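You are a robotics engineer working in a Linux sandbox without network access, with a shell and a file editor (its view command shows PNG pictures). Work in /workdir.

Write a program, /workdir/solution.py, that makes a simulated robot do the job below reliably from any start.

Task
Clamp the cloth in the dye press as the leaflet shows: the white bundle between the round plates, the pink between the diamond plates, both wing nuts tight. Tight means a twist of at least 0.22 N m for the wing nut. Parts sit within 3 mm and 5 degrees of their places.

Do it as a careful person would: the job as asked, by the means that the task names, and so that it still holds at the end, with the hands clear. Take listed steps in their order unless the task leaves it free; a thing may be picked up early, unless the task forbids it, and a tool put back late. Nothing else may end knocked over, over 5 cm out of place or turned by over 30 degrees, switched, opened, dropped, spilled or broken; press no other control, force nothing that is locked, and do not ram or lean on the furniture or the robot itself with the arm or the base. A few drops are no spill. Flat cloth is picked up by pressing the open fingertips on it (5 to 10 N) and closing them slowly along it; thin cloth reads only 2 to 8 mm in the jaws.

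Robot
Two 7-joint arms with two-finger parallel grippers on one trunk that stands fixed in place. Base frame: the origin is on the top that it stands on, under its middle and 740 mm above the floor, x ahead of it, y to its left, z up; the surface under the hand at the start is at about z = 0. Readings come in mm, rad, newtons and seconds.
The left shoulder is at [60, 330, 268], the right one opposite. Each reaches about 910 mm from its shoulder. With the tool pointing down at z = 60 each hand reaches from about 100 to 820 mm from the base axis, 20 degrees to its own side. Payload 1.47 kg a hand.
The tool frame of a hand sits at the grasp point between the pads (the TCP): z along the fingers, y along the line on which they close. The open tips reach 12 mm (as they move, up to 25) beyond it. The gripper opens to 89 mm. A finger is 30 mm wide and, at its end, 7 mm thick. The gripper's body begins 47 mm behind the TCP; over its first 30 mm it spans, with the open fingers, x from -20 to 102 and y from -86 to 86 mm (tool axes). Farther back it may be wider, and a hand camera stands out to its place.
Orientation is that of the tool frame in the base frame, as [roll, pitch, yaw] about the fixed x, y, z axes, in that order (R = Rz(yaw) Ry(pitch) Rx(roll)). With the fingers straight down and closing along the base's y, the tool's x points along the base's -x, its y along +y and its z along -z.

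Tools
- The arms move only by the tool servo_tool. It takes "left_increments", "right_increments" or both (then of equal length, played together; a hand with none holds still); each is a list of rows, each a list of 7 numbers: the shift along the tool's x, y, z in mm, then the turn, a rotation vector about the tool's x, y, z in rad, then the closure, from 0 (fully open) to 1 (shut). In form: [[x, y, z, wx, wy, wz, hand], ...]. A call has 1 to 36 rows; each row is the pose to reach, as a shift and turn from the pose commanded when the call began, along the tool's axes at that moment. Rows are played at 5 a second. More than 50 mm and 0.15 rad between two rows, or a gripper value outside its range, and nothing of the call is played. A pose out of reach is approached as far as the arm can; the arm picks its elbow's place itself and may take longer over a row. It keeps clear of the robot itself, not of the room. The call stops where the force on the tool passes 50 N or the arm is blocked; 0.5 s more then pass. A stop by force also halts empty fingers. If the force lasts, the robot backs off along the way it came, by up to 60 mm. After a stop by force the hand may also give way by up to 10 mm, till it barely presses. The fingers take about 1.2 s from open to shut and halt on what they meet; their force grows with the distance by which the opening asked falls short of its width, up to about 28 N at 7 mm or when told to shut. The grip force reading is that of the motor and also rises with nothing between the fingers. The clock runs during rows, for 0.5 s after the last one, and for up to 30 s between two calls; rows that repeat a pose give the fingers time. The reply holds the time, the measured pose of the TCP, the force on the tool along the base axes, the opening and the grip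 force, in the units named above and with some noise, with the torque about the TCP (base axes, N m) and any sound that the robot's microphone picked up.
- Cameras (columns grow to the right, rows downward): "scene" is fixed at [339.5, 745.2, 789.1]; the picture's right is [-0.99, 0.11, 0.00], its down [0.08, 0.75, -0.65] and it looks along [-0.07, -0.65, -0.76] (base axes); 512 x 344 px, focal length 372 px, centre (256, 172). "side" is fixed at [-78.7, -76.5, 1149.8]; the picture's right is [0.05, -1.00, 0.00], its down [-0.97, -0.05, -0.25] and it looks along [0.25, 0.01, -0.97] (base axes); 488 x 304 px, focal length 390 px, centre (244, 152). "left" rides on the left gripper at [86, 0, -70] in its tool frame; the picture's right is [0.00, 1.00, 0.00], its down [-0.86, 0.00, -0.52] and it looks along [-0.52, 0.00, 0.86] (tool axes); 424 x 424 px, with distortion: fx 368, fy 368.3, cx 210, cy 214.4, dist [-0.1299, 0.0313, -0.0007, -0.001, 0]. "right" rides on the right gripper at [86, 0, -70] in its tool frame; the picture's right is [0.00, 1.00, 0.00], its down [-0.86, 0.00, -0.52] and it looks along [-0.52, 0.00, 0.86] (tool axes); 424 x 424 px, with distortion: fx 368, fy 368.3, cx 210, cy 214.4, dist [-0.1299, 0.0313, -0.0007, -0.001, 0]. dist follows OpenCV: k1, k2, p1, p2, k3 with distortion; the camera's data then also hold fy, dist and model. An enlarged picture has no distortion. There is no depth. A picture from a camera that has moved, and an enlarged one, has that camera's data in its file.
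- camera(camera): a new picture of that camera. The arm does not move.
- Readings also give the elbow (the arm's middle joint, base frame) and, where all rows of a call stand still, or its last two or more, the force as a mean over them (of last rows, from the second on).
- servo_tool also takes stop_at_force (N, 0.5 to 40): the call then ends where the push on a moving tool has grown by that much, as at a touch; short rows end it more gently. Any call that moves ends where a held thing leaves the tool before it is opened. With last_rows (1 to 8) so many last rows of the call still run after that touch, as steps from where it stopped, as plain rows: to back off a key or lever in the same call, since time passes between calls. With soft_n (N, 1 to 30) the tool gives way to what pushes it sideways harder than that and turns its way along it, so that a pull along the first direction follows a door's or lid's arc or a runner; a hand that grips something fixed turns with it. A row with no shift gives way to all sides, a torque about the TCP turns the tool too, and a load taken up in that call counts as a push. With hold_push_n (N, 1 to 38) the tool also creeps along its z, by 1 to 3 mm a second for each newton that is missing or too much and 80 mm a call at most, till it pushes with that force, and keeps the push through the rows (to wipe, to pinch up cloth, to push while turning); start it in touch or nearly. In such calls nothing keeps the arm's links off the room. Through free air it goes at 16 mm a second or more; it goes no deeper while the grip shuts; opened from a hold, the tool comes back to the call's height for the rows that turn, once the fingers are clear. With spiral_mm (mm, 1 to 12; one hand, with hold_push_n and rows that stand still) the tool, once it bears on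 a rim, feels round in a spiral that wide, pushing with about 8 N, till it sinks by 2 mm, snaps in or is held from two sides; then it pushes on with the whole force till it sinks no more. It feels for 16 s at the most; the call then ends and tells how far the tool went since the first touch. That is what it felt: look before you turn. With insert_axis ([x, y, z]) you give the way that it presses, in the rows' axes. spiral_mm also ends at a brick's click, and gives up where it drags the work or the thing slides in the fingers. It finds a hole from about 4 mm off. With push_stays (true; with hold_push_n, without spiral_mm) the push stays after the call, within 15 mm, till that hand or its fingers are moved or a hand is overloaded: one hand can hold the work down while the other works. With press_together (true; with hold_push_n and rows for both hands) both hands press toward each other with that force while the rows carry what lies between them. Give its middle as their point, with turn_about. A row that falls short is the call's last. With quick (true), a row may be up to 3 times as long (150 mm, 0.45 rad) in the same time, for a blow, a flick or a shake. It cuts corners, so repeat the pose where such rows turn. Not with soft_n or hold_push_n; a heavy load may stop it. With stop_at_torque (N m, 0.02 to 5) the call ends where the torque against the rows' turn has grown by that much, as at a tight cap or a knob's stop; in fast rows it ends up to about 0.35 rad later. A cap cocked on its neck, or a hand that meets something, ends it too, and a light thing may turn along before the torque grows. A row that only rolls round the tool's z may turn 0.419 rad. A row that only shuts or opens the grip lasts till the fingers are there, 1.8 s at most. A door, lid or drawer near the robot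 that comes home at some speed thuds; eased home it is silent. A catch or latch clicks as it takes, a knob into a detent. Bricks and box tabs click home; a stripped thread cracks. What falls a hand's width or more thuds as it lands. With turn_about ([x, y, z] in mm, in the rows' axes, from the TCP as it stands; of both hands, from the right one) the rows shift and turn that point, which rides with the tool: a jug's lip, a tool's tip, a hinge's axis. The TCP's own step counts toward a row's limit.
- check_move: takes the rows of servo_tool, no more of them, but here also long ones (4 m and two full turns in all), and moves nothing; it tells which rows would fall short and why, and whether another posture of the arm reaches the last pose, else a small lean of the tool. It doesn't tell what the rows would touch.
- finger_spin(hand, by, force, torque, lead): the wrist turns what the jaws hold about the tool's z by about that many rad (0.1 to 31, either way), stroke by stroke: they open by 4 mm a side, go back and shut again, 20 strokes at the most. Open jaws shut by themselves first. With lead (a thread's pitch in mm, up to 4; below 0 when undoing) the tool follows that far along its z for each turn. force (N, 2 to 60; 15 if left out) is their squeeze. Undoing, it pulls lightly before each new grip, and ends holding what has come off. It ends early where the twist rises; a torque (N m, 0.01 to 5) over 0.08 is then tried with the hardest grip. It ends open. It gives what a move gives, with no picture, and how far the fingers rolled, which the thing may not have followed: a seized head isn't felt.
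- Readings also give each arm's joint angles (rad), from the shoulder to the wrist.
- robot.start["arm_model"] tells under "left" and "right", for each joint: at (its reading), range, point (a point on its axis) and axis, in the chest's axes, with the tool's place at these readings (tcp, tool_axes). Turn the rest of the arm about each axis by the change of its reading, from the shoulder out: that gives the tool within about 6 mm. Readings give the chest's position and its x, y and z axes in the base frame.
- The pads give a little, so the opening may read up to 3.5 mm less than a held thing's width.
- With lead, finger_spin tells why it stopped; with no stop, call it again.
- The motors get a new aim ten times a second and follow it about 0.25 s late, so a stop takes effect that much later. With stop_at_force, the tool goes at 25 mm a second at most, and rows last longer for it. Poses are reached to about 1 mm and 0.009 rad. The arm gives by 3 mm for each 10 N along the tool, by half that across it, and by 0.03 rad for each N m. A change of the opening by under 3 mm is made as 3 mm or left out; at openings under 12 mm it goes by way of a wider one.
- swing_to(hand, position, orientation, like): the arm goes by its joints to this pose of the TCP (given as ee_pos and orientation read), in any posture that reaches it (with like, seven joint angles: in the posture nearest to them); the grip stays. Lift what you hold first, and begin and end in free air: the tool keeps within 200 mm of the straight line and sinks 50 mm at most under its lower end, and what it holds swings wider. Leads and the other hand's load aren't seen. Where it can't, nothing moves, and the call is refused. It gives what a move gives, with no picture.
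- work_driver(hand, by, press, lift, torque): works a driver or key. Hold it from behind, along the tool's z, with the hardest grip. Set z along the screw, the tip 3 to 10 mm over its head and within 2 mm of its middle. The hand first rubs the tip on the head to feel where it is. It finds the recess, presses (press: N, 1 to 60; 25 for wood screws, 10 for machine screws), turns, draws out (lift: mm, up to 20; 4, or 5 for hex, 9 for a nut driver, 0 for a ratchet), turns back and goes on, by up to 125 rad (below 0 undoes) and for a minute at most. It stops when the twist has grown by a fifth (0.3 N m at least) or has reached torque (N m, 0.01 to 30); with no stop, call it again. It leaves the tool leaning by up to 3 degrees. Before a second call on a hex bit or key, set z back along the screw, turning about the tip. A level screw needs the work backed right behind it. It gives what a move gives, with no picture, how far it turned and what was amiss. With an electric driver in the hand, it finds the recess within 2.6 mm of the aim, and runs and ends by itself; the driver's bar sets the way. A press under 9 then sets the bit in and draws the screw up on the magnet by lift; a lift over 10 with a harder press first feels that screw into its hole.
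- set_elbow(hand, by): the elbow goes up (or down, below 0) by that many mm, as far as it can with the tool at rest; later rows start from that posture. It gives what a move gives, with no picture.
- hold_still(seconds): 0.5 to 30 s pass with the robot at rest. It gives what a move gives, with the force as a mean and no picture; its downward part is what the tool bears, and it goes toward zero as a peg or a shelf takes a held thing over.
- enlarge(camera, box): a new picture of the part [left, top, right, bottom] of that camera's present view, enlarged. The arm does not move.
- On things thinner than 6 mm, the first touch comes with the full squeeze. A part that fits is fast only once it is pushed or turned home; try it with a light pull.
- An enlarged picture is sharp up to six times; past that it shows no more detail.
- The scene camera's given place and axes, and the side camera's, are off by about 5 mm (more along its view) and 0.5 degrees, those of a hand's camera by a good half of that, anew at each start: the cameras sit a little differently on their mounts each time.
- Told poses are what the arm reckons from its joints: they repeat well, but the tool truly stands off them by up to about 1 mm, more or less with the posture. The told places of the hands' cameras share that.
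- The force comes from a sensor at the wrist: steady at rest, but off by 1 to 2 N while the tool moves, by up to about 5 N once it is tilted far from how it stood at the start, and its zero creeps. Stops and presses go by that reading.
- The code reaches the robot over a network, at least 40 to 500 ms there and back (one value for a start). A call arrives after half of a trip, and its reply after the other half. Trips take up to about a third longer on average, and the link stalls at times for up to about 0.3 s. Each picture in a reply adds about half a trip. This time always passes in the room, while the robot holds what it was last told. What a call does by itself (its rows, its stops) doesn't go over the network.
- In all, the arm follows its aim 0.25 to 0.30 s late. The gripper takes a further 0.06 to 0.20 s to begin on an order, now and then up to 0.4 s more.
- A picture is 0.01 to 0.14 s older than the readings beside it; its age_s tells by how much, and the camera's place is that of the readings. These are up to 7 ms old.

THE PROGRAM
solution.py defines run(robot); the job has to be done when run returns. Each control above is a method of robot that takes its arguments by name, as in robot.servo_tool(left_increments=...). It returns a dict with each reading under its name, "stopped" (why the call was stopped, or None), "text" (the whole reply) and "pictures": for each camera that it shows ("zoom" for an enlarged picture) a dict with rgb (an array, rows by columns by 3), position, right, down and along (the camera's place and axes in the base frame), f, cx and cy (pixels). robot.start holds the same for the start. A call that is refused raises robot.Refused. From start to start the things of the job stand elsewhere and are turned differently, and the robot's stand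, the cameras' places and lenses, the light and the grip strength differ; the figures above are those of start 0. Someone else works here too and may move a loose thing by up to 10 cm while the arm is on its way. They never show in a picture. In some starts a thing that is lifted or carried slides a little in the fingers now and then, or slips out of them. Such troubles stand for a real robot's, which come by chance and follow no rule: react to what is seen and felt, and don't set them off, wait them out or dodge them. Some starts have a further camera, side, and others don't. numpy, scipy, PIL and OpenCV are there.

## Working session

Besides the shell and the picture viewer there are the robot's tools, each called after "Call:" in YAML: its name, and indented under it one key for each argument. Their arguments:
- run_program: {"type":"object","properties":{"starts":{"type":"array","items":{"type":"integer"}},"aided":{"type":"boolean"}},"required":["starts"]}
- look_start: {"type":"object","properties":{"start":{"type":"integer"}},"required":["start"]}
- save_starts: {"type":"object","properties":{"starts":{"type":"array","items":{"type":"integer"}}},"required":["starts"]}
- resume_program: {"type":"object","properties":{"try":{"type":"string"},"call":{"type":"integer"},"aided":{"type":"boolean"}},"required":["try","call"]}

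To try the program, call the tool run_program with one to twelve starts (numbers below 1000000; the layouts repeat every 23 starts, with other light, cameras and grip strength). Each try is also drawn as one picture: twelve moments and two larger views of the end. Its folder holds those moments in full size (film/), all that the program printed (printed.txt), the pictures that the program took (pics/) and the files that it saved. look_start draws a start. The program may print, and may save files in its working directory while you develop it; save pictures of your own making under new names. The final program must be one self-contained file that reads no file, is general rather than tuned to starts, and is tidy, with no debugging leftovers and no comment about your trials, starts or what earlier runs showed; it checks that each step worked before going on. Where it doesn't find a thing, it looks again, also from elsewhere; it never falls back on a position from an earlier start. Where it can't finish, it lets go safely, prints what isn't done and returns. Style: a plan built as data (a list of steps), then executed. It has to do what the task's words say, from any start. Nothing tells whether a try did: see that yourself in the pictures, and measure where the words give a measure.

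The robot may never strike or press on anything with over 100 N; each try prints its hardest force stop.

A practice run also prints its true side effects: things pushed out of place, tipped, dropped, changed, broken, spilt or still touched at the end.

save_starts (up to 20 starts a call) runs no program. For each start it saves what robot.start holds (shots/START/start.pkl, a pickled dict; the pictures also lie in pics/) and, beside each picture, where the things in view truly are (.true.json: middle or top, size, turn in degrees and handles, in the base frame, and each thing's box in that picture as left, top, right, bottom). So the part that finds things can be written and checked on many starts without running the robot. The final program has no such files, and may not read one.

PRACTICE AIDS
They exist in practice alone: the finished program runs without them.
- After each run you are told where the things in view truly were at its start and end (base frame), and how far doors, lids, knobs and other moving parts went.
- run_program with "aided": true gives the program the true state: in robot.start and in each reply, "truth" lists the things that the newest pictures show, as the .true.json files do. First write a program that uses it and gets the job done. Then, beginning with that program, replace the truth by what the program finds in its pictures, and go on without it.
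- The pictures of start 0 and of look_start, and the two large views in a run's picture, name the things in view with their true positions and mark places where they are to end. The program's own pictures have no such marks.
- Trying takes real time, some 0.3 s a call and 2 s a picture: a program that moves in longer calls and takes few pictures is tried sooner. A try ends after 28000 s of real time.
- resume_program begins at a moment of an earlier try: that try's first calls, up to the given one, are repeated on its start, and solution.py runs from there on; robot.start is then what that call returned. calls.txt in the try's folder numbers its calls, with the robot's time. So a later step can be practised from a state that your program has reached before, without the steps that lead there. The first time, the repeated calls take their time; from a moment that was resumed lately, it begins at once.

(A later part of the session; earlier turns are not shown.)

```bash
cd /workdir; cat src/d_bench.py src/dev.py; cat off.py o.sh lg.sh build.py ed.py
```

```text
# --------------------------------------------------------------------------------------- the table

HAND_BOXES = [
    ((-28, 28), (-50, 50), (-140, -50)),    # housing
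    ((-34, 34), (-34, 34), (-290, -140)),   # wrist
    ((74, 105), (-19, 19), (-99, -70)),     # camera
    ((40, 70), (0, 0), (-115, -100)),       # its strut
    ((-60, -40), (-16, 16), (-121, -82)),   # plug
]


@lru_cache(maxsize=None)
def hand_model(gap):
    """Points all over the fingers, points all over the rest of the hand, and boxes that enclose them."""
    steps = np.linspace((gap / 2 + 16, tip_reach(gap) - 45), (min(gap / 2 + 47, 86), -55), 4)[1:]
    body = HAND_BOXES + [((-10, 10), (side * (y - 15), side * y), (-68, z + 3)) for y, z in steps for side in (-1, 1)]
    fingers = finger_boxes(gap, -1) + finger_boxes(gap, 1)
    return (np.vstack([box_points(*box, 11) for box in fingers]), np.vstack([box_points(*box, 23) for box in body]),
            np.sort(fingers + body, axis=2))


class Relief:
    """The heights of what stands on the table, and points along the studs, to keep a hand clear of them."""

    def __init__(self, chart, heights, studs):
        self.chart, self.heights, self.studs = chart, heights, studs
        self.widened = cv2.dilate(heights, disc(2))
        self.room = cv2.distanceTransform((heights <= 0).astype(np.uint8), cv2.DIST_L2, 3) * chart.cell

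    def height_at(self, points):
        return self.chart.read(self.heights, points)

    def room_at(self, points):
        return self.chart.read(self.room, points)

    def clear(self, arm, pose, gap, held=None):
        """Whether the hand, and what it holds, is clear of everything at this pose."""
        frame = hand_frame(pose)
        fingers, body, boxes = hand_model(round(gap))
        if held:
            body = np.vstack([body, held.points[::5]])
            boxes = np.vstack([boxes, [np.c_[held.points.min(0), held.points.max(0)]]])
        studs = apply(np.linalg.inv(frame), self.studs)[:, None]
        fingers, body = apply(frame, fingers), np.vstack([apply(frame, body), arm.wrist(pose)[0] - [0, 0, 70]])
        return not (((studs > boxes[..., 0] - 6) & (studs < boxes[..., 1] + 6)).all(2).any()
                    or (fingers[:, 2] < self.height_at(fingers) + 0.5).any()
                    or (body[:, 2] < self.chart.read(self.widened, body) + 3).any())


class Table:
    """What is known of the table: the loose parts, the press with its stack, and what is in the way."""

    def __init__(self):
        self.chart = Chart(4)
        self.bare = np.zeros(self.chart.size, np.uint8)
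        self.leaflet = None
        self.press = None
        self.loose = []
        self.stacked = {}       # for each step, its part with a pose relative to the press

    def studs(self, z=STUD_TOP):
        return apply(self.press, [(-STUD_OFFSET, 0, z), (STUD_OFFSET, 0, z)])

    def stack(self):
        return [Thing(part.kind, self.press @ part.pose) for part in self.stacked.values()]

    def things(self):
        return [Thing(BASE, self.press), *self.stack(), *self.loose]

    def of_kind(self, kind):
        return [thing for thing in self.loose if thing.kind is kind]

    def note_bare(self, view):
        mat = cv2.morphologyEx(view.colours["mat"], cv2.MORPH_CLOSE, disc(1))
        self.bare |= sample(cv2.morphologyEx(mat, cv2.MORPH_OPEN, disc(3)), view.project(self.chart.points(0.0)))

    def note_parts(self, view, kinds, trust=1.0):
        """Add the parts that a view shows to the loose ones, and give them."""
        ignore = np.zeros(view.size, np.uint8)
        for part in self.stack():
            ignore |= view.silhouette(part.kind.shape, part.pose)
        seen = [thing for kind in kinds for thing in detect(view, kind, cv2.dilate(ignore, disc(3)))]
        for thing in seen:
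            log('seen', thing.kind.name, np.round(thing.middle, 1), round(np.degrees(heading(thing.pose)), 1), thing.upright, round(thing.score, 2))  #D
            thing.score *= trust
            same = [other for other in self.loose
                    if other.kind is thing.kind and distance(other.middle, thing.middle) < 0.9 * thing.kind.width]
            if trust >= 1 or all(other.score < thing.score for other in same):
                self.loose = [other for other in self.loose if other not in same] + [thing]
        return seen

    def forget(self, thing):
        self.loose = [other for other in self.loose if other is not thing]

    def relief(self, without=None, press=True):
        chart = self.chart
        depth, width, height = LEAFLET_SIZE
        x, y, _ = np.moveaxis(apply(np.linalg.inv(self.leaflet), chart.points(0.0)), 2, 0)
        heights = np.where((x > -4) & (abs(y) < width / 2 + 10), np.minimum(x * height / depth, height) + 12, 0)
        known = (x > -30) & (abs(y) < width / 2 + 30)
        columns = [(shoulder, 66, 16) for shoulder in SHOULDERS.values()]
        columns += [(shoulder, 46, 340) for shoulder in SHOULDERS.values()]
        columns += [((0, 0), 48, 80), ((-10, 0), 18, 600), ((-70, 0), 48, 600)]
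        heights[(abs(chart.xy) < (73, 26)).all(2)] = POST_TOP
        for place, radius, top in columns:
            away = np.linalg.norm(chart.xy - place[:2], axis=2)
            heights = np.maximum(heights, top * (away < radius))
            known |= away < radius + 70
        for thing in self.things() if press else self.loose:
            footprint = chart.footprint(thing.kind.shape, thing.pose)
            self.bare |= cv2.dilate(footprint, disc(3))
            if thing is not without:
                tops = np.zeros(chart.size, np.float32)
                np.maximum.at(tops, chart.cells(thing.points), thing.points[:, 2])
                tops = cv2.dilate(tops, disc(thing.kind.width / 2 / chart.cell + 1))
                heights = np.maximum(heights, footprint * tops)
        clutter = cv2.morphologyEx(((self.bare == 0) & ~known).astype(np.uint8), cv2.MORPH_OPEN, disc(6))
        studs = np.vstack([self.studs(z) for z in np.arange(STUD_TOP, BASE_TOP, -10)]) if press else np.zeros((0, 3))
        return Relief(chart, np.maximum(heights, clutter * CLUTTER_HEIGHT).astype(np.float32), studs)


# ------------------------------------------------------------------------------------------- grips

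ENDS, SIDES, FACES = range(3)
TILT_TO_TAKE, TILT_TO_STAND = 0.95, -0.42
BETWEEN_STUDS = -4.0    # grips this far toward the camera leave both studs clear of the hand


@dataclass(frozen=True)
class Grip:
    """A way to take a part: the hand's rough yaw, its tilt, how far ahead of the middle, and by what."""
    yaw: float
    tilt: float = 0.0
    ahead: float = 0.0
    by: int = SIDES
    rise: float = 0.0

    def section(self, thing):
        """The yaw of the hand, and the part's points between the pads, ahead and to the left of its middle."""
        yaw = self.yaw
        if thing.kind is not WASHER or abs(thing.pose[2, 2]) < 0.7:
            yaw += wrap(grip_yaws(thing, self.by)[0] - yaw, PI)
        points = apply(turn("z", -yaw) @ shift(*-thing.middle[:2]), thing.points)
        return yaw, points[abs(points[:, 0] - self.ahead) < PAD_HALF_WIDTH + 5]

    def width(self, thing):
        return float(np.ptp(self.section(thing)[1][:, 1]))

    def opening(self, thing):
        return min(self.width(thing) + 13, FULL_GAP)

    def pose(self, thing):
        kind, (yaw, points) = thing.kind, self.section(thing)
        pivot = (kind.pivot - kind.height / 2) * thing.pose[:2, 2] @ [np.cos(yaw), np.sin(yaw)] if kind.pivot else 0.0
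        heights = points[abs(points[:, 0] - self.ahead) < (20 if kind.pivot else 4), 2]
        z = max(heights.min(), heights.max() - 30, 0.0) + (1.5 if kind.holes else 3.0) + self.rise
        past_corner = 2 / np.tan(2 * self.tilt) if self.tilt else 0.0
        lowest = moved(np.array([*thing.middle[:2], z, yaw, self.tilt]), ahead=self.ahead + pivot + past_corner,
                       left=(points[:, 1].min() + points[:, 1].max()) / 2)
        corner = shift(-np.sign(self.tilt) * PAD_HALF_WIDTH, 0, tip_reach(min(np.ptp(points[:, 1]), FULL_GAP)))
        return hand_pose(hand_frame(lowest) @ np.linalg.inv(corner))


def grip_yaws(thing, by=SIDES):
    """The yaws at which the jaws close along one of a part's axes; none if that is too steep."""
    axis = thing.pose[:3, by]
    if thing.kind is WASHER and by != FACES:
        if abs(thing.pose[2, 2]) >= 0.7:
            return np.arange(0, 2 * PI, PI / 8)
        axis = np.cross(thing.pose[:3, 2], [0, 0, 1])
    return np.arctan2(axis[1], axis[0]) + np.array([PI / 2, -PI / 2]) if abs(axis[2]) < 0.75 else []


def fitting_grips(thing):
    """Grips with which a part can go straight onto the press."""
    ahead = 0.0 if thing.kind.pivot else BETWEEN_STUDS
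    ready = thing.upright and (thing.on_mat or not thing.kind.holes)
    return [Grip(yaw, ahead=ahead) for yaw in grip_yaws(thing)] if ready else []


def righting_grips(thing):
    """Grips with which a small part that lies on its side can be stood up."""
    toward_top = np.arctan2(thing.pose[1, 2], thing.pose[0, 2])
    yaws = [toward_top] if thing.kind is NUT else [toward_top, toward_top + PI]
    return [Grip(yaw, TILT_TO_TAKE, by=ENDS) for yaw in yaws] if thing.on_mat and not thing.upright else []


def shifting_grips(thing):
    """All grips that will do to move a part to a handier place."""
    kind = thing.kind
    ways = [ENDS, SIDES, FACES] if kind is NUT else [SIDES, FACES]
    offsets = [0.0] if kind.pivot else [0.0, -52.0, 52.0] if kind.holes else [0.0, -22.0, 22.0]
    level = np.hypot(*thing.pose[:2, 0])
    tilts = [0.0, 0.25, -0.25, 0.45, -0.45, 0.62, 0.8]
    rises = [0.0] if thing.on_mat else [0.0, 2.5]
    return [Grip(yaw, tilt, ahead * level, by, rise) for by in ways
            for yaw, tilt, ahead, rise in product(grip_yaws(thing, by), tilts, offsets, rises)]


def approach_to(pose):
    """The poses from which a hand looks at a part, from afar and from near, and the one where it grips."""
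    rise = max(TRAVEL_HEIGHT - pose[2], 0.0)
    return [at_height(backed_off(pose, min(90, rise)), pose[2] + rise), backed_off(pose, min(38, rise)), pose]


import pickle, time
np.set_printoptions(suppress=True, linewidth=250)
_n=[0,0]
def log(*a):
    with open('log.txt','a') as f: print(*a,file=f)
def keep(arm,picture,view):
    _n[0]+=1; view.n=_n[0]
    pic=dict(picture); pic['rgb']=cv2.imencode('.png',np.asarray(pic['rgb']))[1].tobytes()
    pickle.dump(dict(side=arm.side,pic=pic,frame=arm.frame,gap=arm.gap,mount=arm.camera.mount,told=arm.camera.told_mount,mat=list(arm.camera.mat_colours),truth=arm.reply.get('truth')),open('v%03d.pkl'%_n[0],'wb'))
    log('VIEW',_n[0],arm.side,arm.reply['clock'])
def draw(view,name,points):
    im=cv2.resize(np.clip(view.rgb,0,255).astype(np.uint8)[...,::-1],None,fx=2,fy=2,interpolation=cv2.INTER_CUBIC)
    for u,v in view.project(points):
        if abs(u)<3000 and abs(v)<3000: cv2.circle(im,(int(round(2*u+.5)),int(round(2*v+.5))),1,(0,0,255) if name=='stud' else (255,255,0),-1)
    _n[1]+=1
    cv2.imwrite('d%03d_%03d_%s.jpg'%(getattr(view,'n',0),_n[1],name.replace(' ','_')),im)


import io, zlib, base64
_KINDS=[BASE,ROUND,DIAMOND,WHITE,PINK,BAR,WASHER,NUT]
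def checkpoint(job):
    class P(pickle.Pickler):
        def persistent_id(s,o):
            if isinstance(o,Kind): return ('kind',o.name)
            if isinstance(o,Step): return ('step',o.title)
            if o is job.robot: return ('robot',0)
            if isinstance(o,type) and o.__name__ in globals() and globals()[o.__name__] is o and o.__module__==Job.__module__: return ('class',o.__name__)
            if isinstance(o,np.ndarray) and o.dtype==np.float32 and o.shape[:2]==(424,424): return ('reply',0)
            if isinstance(o,dict) and 'clock' in o: return ('reply',0)
    b=io.BytesIO(); P(b,2).dump(job)
    open('state_%.1f.z'%max(a.reply['clock'] for a in job.arms),'wb').write(zlib.compress(b.getvalue(),1))
def restore(robot,blob):
    class U(pickle.Unpickler):
        def persistent_load(s,p):
            t,n=p
            if t=='kind': return next(k for k in _KINDS if k.name==n)
            if t=='step': return next((k for k in PLAN if k.title==n),None)
            return robot if t=='robot' else globals()[n] if t=='class' else robot.start
    return U(io.BytesIO(zlib.decompress(blob))).load()
def extra(reply):
    return ' | '.join(l for l in reply['text'].splitlines() if not l.startswith(('clock','left_','right_','chest','stopped in row','left joints','right joints')))[:200]
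import sys,os,pickle,cv2,numpy as np,glob
os.makedirs('/workdir/tmp',exist_ok=True); os.chdir('/workdir/tmp'); sys.path.insert(0,'/workdir')
import solution as S
from solution import *
S.log=lambda *a:print(*a)
def rundir(run): return glob.glob('/workdir/runs/%03d_start%s'%(run if isinstance(run,tuple) else (run,'*')))[0]
def raw(run,n): 
    d=pickle.load(open('%s/v%03d.pkl'%(rundir(run),n),'rb'))
    d['pic']['rgb']=cv2.imdecode(np.frombuffer(d['pic']['rgb'],np.uint8),1); return d
def load(run,n,cam=None):
    d=raw(run,n)
    if cam is None:
        cam=Camera(d['told']); cam.mount=d['mount']; cam.mat_colours=d['mat']
    v=View(d['pic'],cam,d['frame'],d['gap']); v.n=n; v.d=d
    return v
COL=dict(mat=(120,60,0),grey=(255,255,255),orange=(0,140,255),brown=(20,50,110),green=(0,200,0),pink=(200,100,255),brass=(0,230,230),black=(90,90,90))
def masks(v):
    im=np.zeros(v.size+(3,),np.uint8)
    for k,c in COL.items(): im[v.colours[k]>0]=c
    return np.hstack([v.d['pic']['rgb'][...,::-1],im])
#!/bin/bash
# o.sh script args : run an offline script from tmp/
s=$1; shift; PYTHONPATH=$PYTHONPATH:/workdir python3 /workdir/tmp/$s.py "$@"
#!/bin/bash
# lg.sh rundir [from-pattern] : condensed log
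sed -n "/${2:-STEP find}/,\$p" /workdir/runs/$1/log.txt | grep -v '^  play\|^check\|^seen\|^VIEW\|^calib\|^stud' | sed 's/np.float64//g' | cut -c1-${3:-170}
import sys,re,glob,base64,os
mode=sys.argv[1]
s=''.join(open(p).read() for p in sorted(glob.glob('src/[a-z]_*.py')))
if mode=='final':
    s=''.join(l for l in s.splitlines(True) if not l.rstrip().endswith('#D'))
    s=s.replace('except self.robot.Refused as refusal:\n            return False','except self.robot.Refused:\n            return False')
else: s+='\n\n'+open('src/dev.py').read()
if mode=='resume':   # build.py resume RUNDIR CLOCK [extra.py]
    d,clock=sys.argv[2:4]
    s=s.replace('job = Job(robot)','job = restore(robot, base64.b64decode(_STATE))')
    s+='\n_STATE=%r\n'%base64.b64encode(open('runs/%s/state_%s.z'%(d,clock),'rb').read())
    print([l.strip() for l in open('runs/%s/calls.txt'%d) if re.match(r'\d+ [\d.]+ s',l) and abs(float(l.split()[1])-float(clock))<1.2])
for p in sys.argv[2:]:
    if p.endswith('.py'): s+='\n'+open(p).read()
open('solution.py','w').write(s); compile(s,'solution.py','exec'); print(len(s.splitlines()),'lines',len(s),'bytes')
def sub(f,old,new,n=1):
    p='/workdir/src/'+f; s=open(p).read()
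    assert s.count(old)>=1,('missing',old[:60]); assert n==0 or s.count(old)==n,('count',s.count(old),old[:60])
    open(p,'w').write(s.replace(old,new))
def block(f,start,end,new):
    p='/workdir/src/'+f; s=open(p).read()
    assert s.count(start)==1,('start',s.count(start),start); i=s.index(start); j=s.index(end,i+len(start)) if end else len(s)
    open(p,'w').write(s[:i]+new+s[j:])
```

```bash
cd /workdir; sed -n 1,400p src/e_job.py
```

```text
# ----------------------------------------------------------------------------------------- the job

@dataclass(frozen=True)
class Step:
    title: str
    action: str
    kind: Kind = None
    level: float = 0.0      # height of the part's underside once it sits in the press
    stud: int = 0           # -1 or 1 for a part that goes on one stud
    torque: float = 0.0

    @property
    def seat(self):
        return flat_pose(self.stud * STUD_OFFSET, 0, PI * (self.stud < 0), self.level)


PLAN = [
    Step("look over the table", "survey"),
    Step("find the press and room to work round it", "prepare_press"),
    Step("first round plate", "fit_part", ROUND, 11),
    Step("white bundle", "fit_part", WHITE, 20),
    Step("second round plate", "fit_part", ROUND, 38),
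    Step("first diamond plate", "fit_part", DIAMOND, 47),
    Step("pink bundle", "fit_part", PINK, 56),
    Step("second diamond plate", "fit_part", DIAMOND, 74),
    Step("clamp bar", "fit_part", BAR, 83),
    Step("first washer", "fit_part", WASHER, 95, -1),
    Step("second washer", "fit_part", WASHER, 95, 1),
    Step("put on the first wing nut", "fit_part", NUT, THREAD_START, -1),
    Step("put on the second wing nut", "fit_part", NUT, THREAD_START, 1),
    Step("run the first wing nut down", "screw", NUT, NUT_SEAT, -1),
    Step("run the second wing nut down", "screw", NUT, NUT_SEAT, 1, SNUG_TORQUE),
    Step("tighten the first wing nut", "screw", NUT, NUT_SEAT, -1, TIGHT_TORQUE),
    Step("tighten the second wing nut", "screw", NUT, NUT_SEAT, 1, TIGHT_TORQUE),
    Step("move the hands clear", "park"),
]
NUT_STEPS = {step.stud: step for step in PLAN if step.action == "fit_part" and step.kind is NUT}

SURVEY_POSES = [(330, 440, 400, 0.8), (400, 520, 400, PI), (420, 150, 400, PI), (240, 110, 200, PI), (270, 150, 400, 0.0)]
SEARCH_POSES = [(330, 330, 330, PI), (330, 0, 330, 2.2), (170, 90, 330, 1.9), (200, 600, 330, -1.9),
                (400, 380, 330, -1.2)]
PARKING_POSE = (200, 680, 330, PI)
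SEATING_TRIES = [(0, 0), (0, 0), (0.8, 0), (-0.8, 0), (0, 0.012), (0, -0.012)]
SPIN_OPENING = 52.0
NUT_GRIP = tip_reach(NUT.width) + 3.5      # height of the TCP over the underside of a nut that it turns
MOST_TURNS = 9
ATTEMPTS = 6
ATTEMPTS = 3  #D


def on_side_of(arm, x, y, z, yaw):
    return np.array([x, arm.outward * y, z, arm.outward * yaw, 0.0])


def around(points, radius):
    return (np.reshape(points, (-1, 1, 3)) + box_points(*[(-radius, radius)] * 3)).reshape(-1, 3)


def cheapest(options):
    """The options of finite cost, cheapest first and without their costs."""
    return [option[1:] for option in sorted((o for o in options if o[0] < np.inf), key=lambda o: o[0])]


class Job:
    def __init__(self, robot):
        self.robot = robot
        self.arms = [Arm(robot, side) for side in SHOULDERS]
        self.arms[0].other, self.arms[1].other = self.arms[::-1]
        self.working = None
        self.done = set()
        self.mishaps = []       # places where something went wrong, until that has been looked into
        self.table = Table()

    # Getting about

    def use(self, arm):
        """Make this the arm that works, and park the other one."""
        if self.working not in (None, arm):
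            self.park()
        self.working = arm

    def park(self, step=None):
        self.travel(self.working, on_side_of(self.working, *PARKING_POSE))

    def way(self, arm, start, goal):
        """A route that passes over everything on the table."""
        if self.table.press is None:
            return arm.route(start, goal, 330.0)
        relief = self.table.relief()
        for level in np.arange(TRAVEL_HEIGHT, 400, 30):
            poses = arm.route(start, goal, level)
            across = [p for p in poses if min(distance(p, start), distance(p, goal)) > 1 or p[2] >= level]
            if all(relief.clear(arm, moved(pose, up=-6), arm.gap, arm.held) for pose in across):
                break
        return poses

    def travel(self, arm, goal):
        poses = self.way(arm, arm.pose, goal)
        if not arm.can_follow(poses):
            middle = arm.unwound(on_side_of(arm, 350, 250, 330, PI))
            detour = self.way(arm, arm.pose, middle) + self.way(arm, middle, goal)
            if not arm.can_follow(detour):
                raise Trouble(f"the {arm.side} arm finds no way")
            poses = detour
        arm.follow(poses)

    def can_visit(self, arm, *visits):
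        """Whether the arm can go through each list of poses in turn, coming back to its first pose."""
        legs, here = [], arm.pose
        for first, *rest in visits:
            legs.append(self.way(arm, here, first))
            here = legs[-1][-1]
            legs += [[moved(pose, yaw=here[3] - first[3])] for pose in rest + rest[-2::-1] + [first]]
        return arm.can_follow(*legs)

    def cost(self, arm, poses, gap, relief):
        """How awkward these poses are for the arm; infinite if one is out of reach or meets something."""
        strain = max(arm.strain(pose) for pose in poses)
        if strain == np.inf or not all(relief.clear(arm, pose, gap) for pose in poses):
            return np.inf
        return strain

    def go_and_see(self, arm, points, lowest=200.0, yaw=None):
        """Bring the hand to a place from which its camera sees all these points, with about the given yaw."""
        lens, here, middle, relief = arm.lens, arm.pose, points.mean(0), self.table.relief()
        blind = lens.hull(finger_points(arm.gap, 1)) | lens.hull(finger_points(arm.gap, -1))
        if arm.held:
            blind |= lens.silhouette(arm.held.kind.shape, arm.held.pose)
        blind = cv2.dilate(blind, disc(8), borderValue=1)
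        options = []
        first = here[3] if yaw is None else yaw
        for turned, z, left, slope in product(np.arange(-7, 9) * PI / 8, lowest + np.arange(0, 161, 40),
                                              (0, -60, 60, -110, 110), (0.25, 0.37, 0.5)):
            pose = moved(np.array([*middle[:2], z, first + turned, 0.0]), left=left,
                         ahead=CAMERA_PLACE[0] - slope * (z - CAMERA_PLACE[2] - middle[2]))
            pixels = lens.project(apply(np.linalg.inv(hand_frame(pose)), points))
            if not sample(blind, pixels[None], outside=1).any():
                effort = z / 100 + abs(left) / 100 + self.cost(arm, [moved(pose, up=-10)], arm.gap, relief)
                if yaw is None:
                    options.append((effort + abs(arm.unwound(pose)[3] - here[3]) + distance(pose, here) / 300, pose))
                else:
                    options.append((effort + 3 * abs(turned) - slope, pose))
        for pose, in cheapest(options)[:40:4]:
            poses = self.way(arm, here, pose)
            if arm.can_follow(poses):
                return arm.follow(poses)
        raise Trouble("no place to look from")

    # Finding things

    def wanted(self):
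        """How many of each kind are still to go onto the press."""
        kinds = [step.kind for step in PLAN if step.action == "fit_part" and step not in self.table.stacked]
        return {kind: kinds.count(kind) for kind in kinds}

    def missing(self):
        """The kinds of which fewer are known to lie about than are wanted."""
        return [kind for kind, count in self.wanted().items() if len(self.table.of_kind(kind)) < count]

    def keep_likeliest(self):
        best_first = sorted(self.table.loose, key=lambda thing: -thing.score)
        self.table.loose = [thing for kind, count in self.wanted().items()
                            for thing in [thing for thing in best_first if thing.kind is kind][:count]]

    def fixed_views(self):
        for name in ("scene", "side"):
            if name in self.robot.start["pictures"]:
                picture = self.robot.camera(camera=name)["pictures"][name]
                yield View(picture, Camera(camera_frame(picture)))

    def tour(self, poses):
        """Views from these poses by the one arm, and from their mirror images by the other."""
        for arm in sorted(self.arms, key=lambda arm: arm is not self.working):
            self.use(arm)
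            for pose in poses:
                route = self.way(arm, arm.pose, on_side_of(arm, *pose))
                if arm.can_follow(route):
                    arm.follow(route)
                    yield arm.look()

    def survey(self, step):
        table = self.table
        for arm in sorted(self.arms, key=lambda arm: -arm.outward * arm.pose[1]):
            arm.follow(arm.route(arm.pose, on_side_of(arm, *SURVEY_POSES[0]), 400.0))
        for view in self.tour(SURVEY_POSES):
            table.note_bare(view)
            table.note_parts(view, [BASE, *self.wanted()], trust=0.95)
        table.leaflet = find_leaflet(table.chart, table.bare)
        bases = [thing for thing in table.loose if thing.kind is BASE]
        if not bases:
            bases = [thing for view in self.tour(SEARCH_POSES) for thing in detect(view, BASE)]
        if not bases:
            raise Trouble("the press is not to be seen")
        table.press = max(bases, key=lambda thing: thing.score).pose
        self.keep_likeliest()
        log('SURVEY', [(t.kind.name, np.round(t.middle).tolist(), round(t.score, 2)) for t in table.loose]); cv2.imwrite('relief.png', (np.sqrt(table.relief().heights) * 13).clip(0, 255).astype(np.uint8)); pickle.dump((table.bare, table.leaflet), open('table.pkl', 'wb'))  #D

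    def look_round(self, place):
        """Look from several sides for missing parts, which may lie in any way near this place."""
        table, arm, views = self.table, self.working, []
        points = np.r_[place[:2], 0] + box_points((-55, 55), (-55, 55), (0, 0))
        yaws = heading(table.press) + np.arange(4) * PI / 2
        for yaw in sorted(yaws, key=lambda yaw: arm.wrist(np.array([*place[:2], 250, yaw, 0]))[1]):
            self.go_and_see(arm, points, 250.0, yaw)
            views.append(arm.look())
        relief = table.relief()
        for kind in self.missing():
            pickle.dump(dict(views=[v.n for v in views], kind=kind.name, known=[(t.kind.name, t.pose) for t in table.things()], place=place, heights=relief.heights), open('hunt%03d.pkl' % views[0].n, 'wb'))  #D
            thing = Hunt(views, kind, table.things()).find(place, relief.height_at)
            if thing:
                table.loose.append(thing)

    def search(self, kind):
        """Look all over the table for the missing parts of this kind."""
        for views, trust in ((self.tour(SURVEY_POSES[::-1]), 0.95), (self.tour(SEARCH_POSES), 0.95),
                             (self.fixed_views(), 0.8)):
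            for view in views:
                self.table.note_parts(view, [kind], trust)
                if kind not in self.missing():
                    return

    def seen_stud(self, view, side):
        """The tip of a stud, by its own edges or by the nut that sits on it, or None."""
        table = self.table
        nut = set(self.wanted()) <= {NUT} and self.seen_on_press(view, NUT_STEPS[side])
        if nut:
            return apply(table.press, [*nut.middle[:2], STUD_TOP])
        return find_stud(view, table.studs()[(side + 1) // 2], 6.0)

    def measure_press(self, arm):
        """Fix the press's pose by the tips of both studs. Gives the view that showed them."""
        table = self.table
        for height in (300.0, 380.0, None):
            self.go_and_see(arm, around(table.studs(), 7))
            view = arm.look(np.vstack([around(table.studs(), 16), table.studs(40.0)]))
            tips = [self.seen_stud(view, side) for side in (-1, 1)]
            if all(tip is not None for tip in tips) and abs(distance(*tips) - 2 * STUD_OFFSET) < 1.5:
                (x, y, _), (dx, dy, _) = np.mean(tips, axis=0), tips[1] - tips[0]
                table.press = flat_pose(x, y, np.arctan2(dy, dx))
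                log('PRESS', arm.side, round(x, 2), round(y, 2), round(np.degrees(np.arctan2(dy, dx)), 2), round(distance(*tips), 2))  #D
                return view
            if height:
                self.go_and_see(arm, table.studs(0.0), height)
                view = arm.look()
                if arm.held:
                    view.hide(view.silhouette(arm.held.kind.shape, arm.frame @ arm.held.pose))
                bases = detect(view, BASE)
                if bases:
                    pose = max(bases, key=lambda thing: thing.score).pose
                    table.press = pose @ turn("z", PI * (pose[:3, 0] @ table.press[:3, 0] < 0))
        raise Trouble("the studs of the press are not to be seen")

    # Room round the press

    def sweeps(self, stud, relief):
        """Ways to turn a nut on this stud, best first: the arm, the yaw to start at and the stroke."""
        yaws, options = np.arange(0, 2 * PI, PI / 12), []
        for arm in self.arms:
            costs = [self.cost(arm, [np.array([*stud[:2], z, yaw, 0.0]) for z in (NUT_SEAT + 27, TRAVEL_HEIGHT)],
                               SPIN_OPENING, relief) for yaw in yaws]
            for first, count in product(range(len(yaws)), (12, 6)):
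                wind = arm.wrist(np.array([*stud[:2], 120, yaws[first], 0.0]))[1]
                stroke = count * PI / 12
                if wind - stroke > -PI:
                    effort = abs(wind - stroke / 2) / 5 + 3 * (stroke < PI) + 0.2 * (arm is not self.working)
                    options.append((effort + max(costs[first - k] for k in range(count + 1)), arm, yaws[first], stroke))
        return cheapest(options)

    def prepare_press(self, step):
        """Measure the press, and slide it a little if a stud stands too near something to work there."""
        table = self.table
        self.use(min(self.arms, key=lambda arm: abs(distance(arm.shoulder, table.press[:3, 3]) - 420)
                     + 100 * (arm is not self.working)))
        self.measure_press(self.working)
        relief = table.relief(press=False)
        if all(self.sweeps(stud, relief) for stud in table.studs()):
            return
        for length, angle in product((24, 32, 40), np.arange(0, 2 * PI, PI / 8)):
            slide = length * np.array([np.cos(angle), np.sin(angle), 0])
            room = relief.room_at(apply(table.press, BASE.shape.points) + slide).min()
            if room >= 8 and all(self.sweeps(stud + share * slide, relief)
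                                 for stud in table.studs() for share in (0.85, 1.0)):
                self.slide_press(slide, relief)
                self.measure_press(self.working)
                return
        raise Trouble("there is no room to work round the press")

    def slide_press(self, slide, relief):
        base = Thing(BASE, self.table.press)
        offset = np.r_[slide, 0, 0]
        options = []
        for arm, yaw in product(self.arms, grip_yaws(base)):
            pose = moved(np.array([*base.middle[:2], tip_reach(BASE.width) + 4, yaw, 0.0]), ahead=-19.0)
            options.append((self.cost(arm, [pose, pose + offset], FULL_GAP, relief), arm, pose))
        for arm, pose in cheapest(options):
            self.use(arm)
            if self.can_visit(arm, [at_height(pose, TRAVEL_HEIGHT), pose, pose + offset]):
                arm.opening = FULL_GAP
                self.travel(arm, at_height(pose, TRAVEL_HEIGHT))
                arm.move(at_height(pose, 70))
                if arm.feel(pose, 4.0, 4.0):
                    raise Trouble("the hand met the press")
                arm.set_jaws(0.0)
                arm.feel(pose + offset, 25.0, 3.0)
                self.let_go(arm)
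                return self.withdraw(arm)
        raise Trouble("the press can't be slid to where there is room")

    # Taking a part

    def seatings(self, arm, step, in_hand, relief):
        """The poses of the hand that put a part, held like this, in its place; best first, with their costs."""
        options = []
        for yaw in np.arange(0, 2 * PI, PI / 8 if step.kind.pivot else PI):
            pose = hand_pose(self.table.press @ step.seat @ turn("z", yaw) @ np.linalg.inv(in_hand))
            cost = self.cost(arm, [pose, at_height(pose, TRAVEL_HEIGHT)], step.kind.width + 12, relief)
            options.append((cost + abs(arm.wrist(pose)[1]) / 10, pose))
        return sorted((option for option in options if option[0] < np.inf), key=lambda option: option[0])

    def seating_costs(self, step):
        """For each arm that can put this step's part in its place: the cost, and the pose there."""
        model = Thing(step.kind, np.eye(4))
        in_hand = np.linalg.inv(hand_frame(fitting_grips(model)[0].pose(model)))
        relief = self.table.relief(press=False)
        return {arm: found[0] for arm in self.arms if (found := self.seatings(arm, step, in_hand, relief))}

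    def grip_cost(self, arm, thing, grip, relief, spare=0.0):
        far, near, pose = approach_to(grip.pose(thing))
        awkward = 2 * abs(grip.tilt) + abs(grip.ahead) / 60 + grip.rise / 5 + abs(arm.wrist(far)[1]) / 10
        awkward += 2 * abs(thing.pose[2, grip.by]) * (thing.kind is not WASHER)
        return awkward + self.cost(arm, [pose, near, (near + far) / 2, far], grip.opening(thing) + spare, relief)

    def handy_places(self, arm, held, tilt, relief, fitters=()):
        """Poses of the hand that set a held part down in the open, where one of the fitters can go on with it."""
        spots = box_points((120, 460), (-480, 480), (0, 0), 20)
        spots = spots[relief.room_at(spots) > held.kind.width / 2 + 12]
        costs = np.linalg.norm(spots - self.table.press[:3, 3], axis=1) / 6 - np.minimum(relief.room_at(spots), 80)
        costs += abs(np.linalg.norm(spots[:, :2] - arm.shoulder[:2], axis=1) - 350) / 4
        gap = min(np.ptp(held.points[:, 1]) + 13, FULL_GAP)
        for spot in spots[np.argsort(costs)][:150]:
            options = []
            for yaw in np.arange(0, 2 * PI, PI / 6):
                hanging = Thing(held.kind, hand_frame([0, 0, 0, yaw, tilt]) @ held.pose)
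                pose = np.array([*(spot - hanging.middle)[:2], -hanging.points[:, 2].min(), yaw, tilt])
                after = Thing(held.kind, hand_frame(pose) @ held.pose).settled()
                if relief.room_at(after.points).min() < 12:
                    continue
                cost = self.cost(arm, approach_to(moved(pose, up=2)), gap, relief)
                if cost < 1.3 and fitters:
                    takers = product(fitters, fitting_grips(after)[::3 if after.kind is WASHER else 1])
                    cost += min(self.grip_cost(taker, after, grip, relief, 8.0) - 2 * abs(grip.tilt)
                                for taker, grip in [*takers, *product(self.arms, righting_grips(after))])
                if cost < 1.3:
                    options.append((cost + abs(arm.wrist(pose)[1]) / 5, pose))
            yield from (pose for pose, in cheapest(options)[:1])

    def ranked_grips(self, things, grips, arm_costs):
        """Ways to take one of the things, best first: the arm, the thing and the grip."""
        options = []
        for thing in things:
            relief = self.table.relief(without=thing)
            doubt = 3 * (1 - thing.score) + distance(thing.middle, self.table.press[:3, 3]) / 500
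            options += [(doubt + cost + 0.3 * (arm is not self.working) + self.grip_cost(arm, thing, grip, relief),
                         arm, thing, grip) for grip in grips(thing) for arm, cost in arm_costs.items()]
        return cheapest(options)

    def direct_grip(self, things, fitters):
        """An arm, a thing and a grip with which it can go straight onto the press, or None."""
        for arm, thing, grip in self.ranked_grips(things, fitting_grips, {arm: fitters[arm][0] for arm in fitters})[:8]:
            self.use(arm)
            if self.can_visit(arm, approach_to(grip.pose(thing)), approach_to(fitters[arm][1])):
                return arm, thing, grip
        return None

    def relay(self, things, fitters=()):
        """Move one of the things to an open place where it is handier, and stand it up if it lies on its side."""
        either = dict.fromkeys(self.arms, 0.0)
        for arm, thing, grip in (self.ranked_grips(things, righting_grips, either)
                                 + self.ranked_grips(things, shifting_grips, either)[:20]):
            pose = grip.pose(thing)
            self.use(arm)
            if not self.can_visit(arm, approach_to(pose)):
                continue
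            held = Thing(thing.kind, np.linalg.inv(hand_frame(pose)) @ thing.pose)
            tilt = TILT_TO_STAND if grip.tilt == TILT_TO_TAKE else grip.tilt
            for place in islice(self.handy_places(arm, held, tilt, self.table.relief(without=thing), fitters), 0, 9, 3):
                if self.can_visit(arm, approach_to(pose), approach_to(place)):
                    if self.pick(arm, thing, grip):
                        self.set_down(arm, place)
                    return
        for thing in things:
            self.table.forget(thing)
        raise Trouble(f"the {things[0].kind.name} is out of reach")

    def recognise(self, view, thing):
        """Bring a part's pose up to date from a view; False if it is no longer there."""
        pose, support = fit([view], thing.kind, thing.pose, search=4.0)
        filled, _ = likeness(view, thing.kind, pose)
        log('recognise', thing.kind.name, np.round(pose[:3, 3], 2), np.round(pose[:3, 3] - thing.pose[:3, 3], 2), round(np.degrees(heading(pose)), 1), round(support, 2), round(filled, 2)); draw(view, thing.kind.name, apply(pose, thing.kind.shape.points))  #D
        if support + filled < 1.25:
```

```bash
cd /workdir; sed -n 400,744p src/e_job.py
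```

```text
        if support + filled < 1.25:
            return False
        thing.pose = pose
        return True

    def close_in(self, arm, thing, grip):
        """Look at a part from afar and from near. Gives it as it is seen, or None if a new choice is needed."""
        table, kind = self.table, thing.kind

        def unchanged(other):
            return (other.kind is kind and distance(other.middle, thing.middle) < 12 and other.on_mat
                    and other.pose[:3, 2] @ thing.pose[:3, 2] > 0.95
                    and abs(wrap(grip.pose(other)[3] - grip.pose(thing)[3])) < 0.3)

        view = arm.look()
        seen = [other for other in table.note_parts(view, self.wanted())
                if other.kind is kind and distance(other.middle, thing.middle) < 12]
        if seen and not unchanged(seen[0]):
            return None
        if seen or self.recognise(view, thing):
            thing = (seen or [thing])[0]
            table.forget(thing)
            arm.move(approach_to(grip.pose(thing))[1], 35.0)
            if self.recognise(arm.look(around(thing.middle, 22) if kind.pivot else None), thing):
                return thing
        if kind in self.missing():
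            self.look_round(thing.middle)
        for found in filter(unchanged, table.loose):
            self.travel(arm, approach_to(grip.pose(found))[0])
            table.forget(found)
            return found
        return None

    def pick(self, arm, thing, grip):
        """Take a part. False if it turns out to lie elsewhere or otherwise."""
        kind = thing.kind
        log('PICK', arm.side, kind.name, np.round(thing.middle), grip)  #D
        arm.opening = grip.opening(thing)
        self.travel(arm, approach_to(grip.pose(thing))[0])
        self.table.forget(thing)
        if thing.on_mat:
            thing = self.close_in(arm, thing, grip)
            if thing is None:
                return False
            arm.move(backed_off(grip.pose(thing), 26))
        far, near, pose = approach_to(grip.pose(thing))
        if arm.feel(pose, 5.0, 5.0) and arm.frame[2, 3] > pose[2] + 3:
            raise Trouble(f"the fingers met something above the {kind.name}")
        arm.set_jaws(0.0 if kind.holes or not thing.upright else kind.width - 9)
        arm.rest()
        log('gripped', arm.gap, round(grip.width(thing), 1), arm.reading('finger_force'), arm.reading('ft_force'))  #D
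        if not max(arm.opening + 2, (grip.width(thing) - 6) * thing.on_mat) < arm.gap < grip.width(thing) + 8:
            raise Trouble(f"the fingers missed the {kind.name}")
        arm.held = Thing(kind, np.linalg.inv(arm.frame) @ thing.pose)
        arm.held.pose[1, 3] -= arm.held.middle[1]
        if thing.on_mat:
            arm.move(near, 13.0)
            arm.move(far, 30.0)
        elif arm.feel(moved(far, up=max(pose[2] - 90, 0) + 20), 8.0, 5.0):
            arm.held = None
            raise Trouble(f"the {kind.name} is caught")
        return True

    def withdraw(self, arm):
        """Draw the hand straight back to where it can travel."""
        far, near, here = approach_to(arm.pose)
        if here[2] < TRAVEL_HEIGHT - 1:
            arm.follow(between(here, near, 13.0) + between(near, far, 35.0))

    def let_go(self, arm):
        arm.held = None
        arm.set_jaws(max(arm.gap + 12, arm.opening) if arm.gap > arm.opening + 2 else arm.opening)

    def set_down(self, arm, place):
        log('SETDOWN', np.round(place, 2))  #D
        far, near, _ = approach_to(place)
        self.travel(arm, far)
        arm.move(moved(place, up=near[2] - place[2]), 30.0)
        if not (arm.feel(moved(place, up=4), 3.0, 5.0) or arm.feel(moved(place, up=-6), 2.5, 1.2)):
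            arm.feel(moved(place, up=-60), 2.5, 2.0)
        thing = Thing(arm.held.kind, arm.frame @ arm.held.pose)
        self.table.loose.append(thing.settled())
        self.let_go(arm)
        if not thing.kind.pivot and abs(thing.pose[2, 1]) > 0.8:
            self.tip_over(arm, thing)
        self.withdraw(arm)

    def tip_over(self, arm, thing):
        """Nudge a part that stands on its edge between the open fingers, so that it lies down."""
        arm.move(at_height(arm.pose, max(arm.pose[2], 0.75 * thing.kind.width + tip_reach(arm.gap))))
        arm.feel(moved(arm.pose, left=arm.gap / 2 + thing.kind.height + 4), 6.0)

    def fetch(self, step):
        """Get this step's part into a hand that can put it in its place. Gives the arm."""
        for _ in range(12):
            self.keep_likeliest()
            if not self.table.of_kind(step.kind):
                self.search(step.kind)
            things, fitters = self.table.of_kind(step.kind), self.seating_costs(step)
            if not things:
                raise Trouble(f"no {step.kind.name} is to be seen")
            if not fitters:
                raise Trouble("neither arm gets to the press")
            choice = self.direct_grip(things, fitters)
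            if choice is None:
                self.relay(things, fitters)
            elif self.pick(*choice):
                return choice[0]
        raise Trouble(f"the {step.kind.name} could not be taken")

    # Putting a part on the press

    def sight(self, arm, step):
        """From just beside the part's place, see how it sits in the fingers and where the nearest stud is."""
        table, kind = self.table, step.kind
        relief = table.relief(press=False)
        seatings = self.seatings(arm, step, arm.held.pose, relief)
        asides = [(36, 0), (30, -25), (30, 25)] if kind.pivot else [(0, -36), (0, 36)]
        options = cheapest((3 * cost + self.cost(arm, [pose], arm.gap, relief) + distance(pose, arm.pose) / 500, pose)
                           for cost, seat in seatings
                           for pose in (moved(at_height(seat, TRAVEL_HEIGHT), *aside) for aside in asides))
        if not options:
            raise Trouble(f"the {kind.name} can't be brought to the press like this")
        self.travel(arm, options[0][0])
        camera = apply(arm.frame, CAMERA_PLACE)
        stud = table.studs()[(step.stud + 1) // 2] if step.stud else min(table.studs(), key=lambda s: distance(s, camera))
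        close_up = np.vstack([around(stud, 14), around(apply(arm.frame, arm.held.middle), 20)])
        view = arm.look(close_up if kind.pivot else None)
        frame = view.carrier
        along = 0.01 if kind.pivot else 5.0
        pose, _ = fit([view], kind, frame @ arm.held.pose, (along, 2, 5, 0, 0, 0.1), 8.0, frame[:3, :3])
        pose, support = fit([view], kind, pose, (along, 2, 5, 0, 0.01 * along, 0.1), 3.0, frame[:3, :3])
        _h = np.linalg.inv(frame) @ pose; log('INHAND', kind.name, np.round(_h[:3, 3], 2), 'change', np.round(_h[:3, 3] - arm.held.pose[:3, 3], 2), np.round(Rotation.from_matrix(_h[:3, :3] @ arm.held.pose[:3, :3].T).as_rotvec(), 3), round(support, 2), np.round(likeness(view, kind, pose), 2)); draw(view, 'held', apply(pose, kind.shape.points))  #D
        if support < 0.4:
            raise Trouble(f"the {kind.name} does not sit in the fingers as it should")
        arm.held.pose = np.linalg.inv(frame) @ pose
        tip = find_stud(view, stud, 4.0)
        if tip is None or distance(tip, stud) > 2.5:
            return None
        table.press = shift(*(tip - stud)) @ table.press
        yaws = np.arange(0, 2 * PI, PI / 8 if kind.pivot else PI)
        poses = [hand_pose(table.press @ step.seat @ turn("z", yaw) @ np.linalg.inv(arm.held.pose)) for yaw in yaws]
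        return min(poses, key=lambda pose: abs(wrap(pose[3] - arm.pose[3])))

    def lower(self, arm, step, seat):
        """Lower the held part to its place; False if it doesn't get there."""
        kind = step.kind
        entry = seat[2] + (STUD_TOP - step.level if kind.holes else 8)
        arm.move(at_height(seat, arm.pose[2]), 15.0)
        arm.move(at_height(seat, entry + 4), 10.0 if kind.holes else 25.0)
        arm.trim(at_height(seat, entry + 4))
        seat = at_height(arm.pose, seat[2])
        if kind.holes and arm.feel(at_height(seat, entry - 6), 4.0, 1.2) and kind.pivot and arm.frame[2, 3] > entry - 3:
            log('BLOCKED', round(arm.frame[2, 3] - entry, 2))  #D
            arm.feel_round()
            seat = at_height(arm.pose, seat[2])
        for _ in range(2):
            if kind.holes and arm.frame[2, 3] > entry - 3:
                break
            any(arm.feel(moved(seat, up=z), 4.0, pace) for z, pace in ((4, 5.0), (-5, 1.2)) if seat[2] + z < arm.pose[2] - 1)
            log('LOWER', step.title, 'left', round(arm.frame[2, 3] - seat[2], 2), 'entry', round(arm.frame[2, 3] - entry, 2))  #D
            if kind.pivot or arm.frame[2, 3] < seat[2] + 3:
                return True
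        log('NOT IN', round(arm.frame[2, 3] - entry, 2))  #D
        arm.move(at_height(arm.pose, TRAVEL_HEIGHT), 8.0)
        return False

    def place(self, arm, step):
        for ahead, yaw in SEATING_TRIES:
            seat = self.sight(arm, step)
            if seat is not None and self.lower(arm, step, moved(seat, ahead=ahead, yaw=yaw)):
                self.let_go(arm)
                return self.withdraw(arm)
            self.measure_press(arm)
        raise Trouble(f"the {step.kind.name} does not go onto the press")

    def seen_on_press(self, view, step):
        """The step's part as it is seen at its level on the press, with a pose relative to the press, or None."""
        kind, press, best = step.kind, self.table.press, None
        if kind is WASHER:
            return Thing(kind, step.seat) if washer_shows(view, press @ step.seat) else None
        seat = self.table.stacked[step].pose if step in self.table.stacked else step.seat
        for yaw in np.arange(0, PI, PI / 12 if kind is NUT else PI):
            pose, support = fit([view], kind, press @ seat @ turn("z", yaw), search=3 if kind.holes else 6)
            core = (view.silhouette(kind.shape, pose) > 0) & (view.hidden == 0)
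            score = support + view.colours[kind.colour][core].sum() / max(core.sum(), 1)
            if best is None or score > best.score:
                best = Thing(kind, np.linalg.inv(press) @ pose, score)
        _o = np.linalg.inv(step.seat) @ best.pose; log('INPLACE', step.title, np.round(_o[:3, 3], 2), round(np.degrees(wrap(heading(_o), PI)), 1), round(best.score, 2)); draw(view, 'placed', apply(press, best.points))  #D
        return best if best.score > 1.2 else None

    def sits_well(self, part, step):
        near = distance(part.middle, step.seat[:3, 3]) < (3.0 if step.kind.holes else 1.8)
        return near and (step.kind.holes == 1 or abs(wrap(heading(part.pose), PI)) < 0.045)

    def inspect(self, step):
        """Look whether the step's part sits in its place, and bring the stack up to date."""
        table = self.table
        table.stacked.pop(step, None)
        self.done.discard(step)
        part = self.seen_on_press(self.measure_press(self.working), step)
        if part and self.sits_well(part, step):
            table.stacked[step] = part
            self.done.add(step)
        elif part and not step.kind.holes:
            table.loose.append(Thing(step.kind, table.press @ part.pose))
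        return step in self.done

    def fit_part(self, step):
        for thing in [thing for thing in self.table.loose if not thing.on_mat and not fitting_grips(thing)]:
            self.relay([thing])
        if step in self.table.stacked and self.inspect(step):
            return
        self.place(self.fetch(step), step)
        if not self.inspect(step):
            raise Trouble(f"the {step.kind.name} does not sit in its place")

    # Tightening

    def reach_nut(self, side):
        """Bring the open fingers round a wing nut. Gives the nut, the pose where strokes begin, and their length."""
        table, fitted = self.table, NUT_STEPS[side]
        stud = apply(table.press, fitted.seat[:3, 3])
        for arm, yaw, stroke in self.sweeps(stud, table.relief(press=False)):
            self.use(arm)
            high = np.array([*stud[:2], TRAVEL_HEIGHT, yaw, 0.0])
            low = at_height(high, NUT_SEAT + NUT_GRIP)
            if self.can_visit(arm, [high, low, moved(low, yaw=-stroke / 2), moved(low, yaw=-stroke)]):
                break
        else:
            raise Trouble("neither hand can turn the wing nut")
        arm.opening = SPIN_OPENING
        nut = self.seen_on_press(self.measure_press(arm), fitted)
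        if nut is None:
            del table.stacked[fitted]
            self.done -= {step for step in PLAN if step.kind is NUT and step.stud == side}
            raise Trouble("the wing nut is not on its stud")
        table.stacked[fitted] = nut
        start = arm.unwound(np.array([*apply(table.press @ nut.pose, [0, 0, NUT_GRIP]), yaw, 0.0]))
        first = moved(start, yaw=-((start[3] - heading(table.press @ nut.pose)) % stroke))
        self.travel(arm, at_height(first, TRAVEL_HEIGHT))
        if arm.feel(first, 4.0, 5.0):
            raise Trouble("the fingers met something above the wing nut")
        arm.trim(first)
        start[:2] = arm.pose[:2]
        return nut, start, stroke

    def turn_nut(self, arm, nut, last_yaw, torque):
        """Turn the nut until the hand has this yaw, gently once it bears. True if it takes the torque before that."""
        idle = arm.reading("moment")[2]
        arm.set_jaws(0.0)
        if not NUT.width - 4 < arm.gap < NUT.length + 3:
            raise Trouble("the fingers missed the wing nut")
        pose, shares, reached = moved(arm.pose, up=-0.9), [0.0], False
        free = nut.pose[2, 3] - THREAD_PITCH * (pose[3] - last_yaw) / (2 * PI) > NUT_SEAT
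        angle = PI if free else 0.025
        while not reached and pose[3] > last_yaw + 0.01 and len(shares) < 60:
            goal = moved(pose, yaw=-min(angle, pose[3] - last_yaw))
            stop = arm.play([pose] + between(pose, goal, 1.0, max(angle / 11, 0.03)), stop_at_torque=TIGHT_TORQUE)
            turned, pose = arm.pose[3] - pose[3], arm.pose
            nut.pose = nut.pose @ flat_pose(0, 0, turned, THREAD_PITCH * turned / (2 * PI))
            nut.pose[2, 3] = max(nut.pose[2, 3], NUT_SEAT - 0.5)
            twist = 0.85 * TIGHT_TORQUE if stop else arm.reading("moment")[2] - idle
            shares.append(twist / torque)
            reached = not stop and (min(shares[-2:]) > 1 or min(shares[-7:]) > 0.84)
            angle = min(3 * angle, np.interp(twist, (0.08, 0.15, 0.25, TIGHT_TORQUE), (0.7, 0.2, 0.06, 0.02)))
            angle = 0.025 if stop else angle
            log('TORQUE', round(nut.pose[2, 3], 2), round(pose[3], 2), round(twist, 2), arm.reading('ft_force'), arm.gap, bool(stop), extra(arm.reply))  #D
        arm.set_jaws(SPIN_OPENING)
        return reached

    def screw(self, step):
        """Turn a wing nut stroke by stroke: down to its washer, or until it takes the torque if the step names one."""
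        nut, start, stroke = self.reach_nut(step.stud)
        arm = self.working
        for _ in range(round(MOST_TURNS * 2 * PI / stroke)):
            reached = self.turn_nut(arm, nut, start[3] - stroke, step.torque or SNUG_TORQUE)
            if reached and nut.pose[2, 3] > step.level + 2.5:
                raise Trouble("the wing nut binds before it is down")
            if reached or not step.torque and nut.pose[2, 3] < step.level + 0.5:
                return self.withdraw(arm)
            arm.follow(between(arm.pose, at_height(start, arm.pose[2]), 1.0, 0.4)
                       + [at_height(start, nut.pose[2, 3] + NUT_GRIP)])
        raise Trouble("the wing nut does not get tight")

    # Running the plan

    def free_the_hand(self):
        """Put down what the working hand holds, and draw it back."""
        arm = self.working
        if not arm.held:
            self.let_go(arm)
        self.withdraw(arm)
        if arm.held:
            for place in islice(self.handy_places(arm, arm.held, arm.pose[4], self.table.relief()), 0, 30, 3):
                if self.can_visit(arm, approach_to(place)):
                    return self.set_down(arm, place)
            raise Trouble(f"there is no place to put the {arm.held.kind.name} down")

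    def take_stock(self, step):
        """After a mishap, find what is missing. A bundle on top of the stack has to be checked again."""
        self.free_the_hand()
        if step.action == "fit_part" and (step in self.table.stacked or not self.inspect(step)):
            self.done -= {top for top in list(self.table.stacked)[-1:] if not top.kind.holes}
            visited = []
            for place in self.mishaps[::-1] + [self.table.press[:3, 3]]:
                if self.missing() and all(distance(place, other) > 90 for other in visited):
                    self.look_round(place)
                    visited.append(place)
        self.mishaps = []

    def carry_out(self, plan):
        """Do the steps in their order, trying each several times. Gives the steps that are left undone."""
        failures = dict.fromkeys(plan, 0)
        while (left := [step for step in plan if step not in self.done]) and failures[left[0]] < ATTEMPTS:
            step = left[0]
            try:
                log('STEP', step.title, len(self.mishaps), max(a.reply['clock'] for a in self.arms), round(time.process_time()), time.strftime('%X')); checkpoint(self)  #D
                if self.mishaps:
                    self.take_stock(step)
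                else:
                    getattr(self, step.action)(step)
                    self.done.add(step)
            except (Trouble, self.robot.Refused) as trouble:
                log('TROUBLE', trouble)  #D
                print(f"{step.title}: {trouble}")
                failures[step] += 1
                if self.working:
                    self.mishaps.append(self.working.frame[:3, 3])
        return left

    def give_up(self):
        for action in (self.free_the_hand, self.park) if self.working else ():
            try:
                action()
            except (Trouble, self.robot.Refused) as trouble:
                print(f"giving up: {trouble}")


def run(robot):
    job = Job(robot)
    left = job.carry_out(PLAN)
    if left:
        job.give_up()
        print("Not done: " + "; ".join(step.title for step in left))
```

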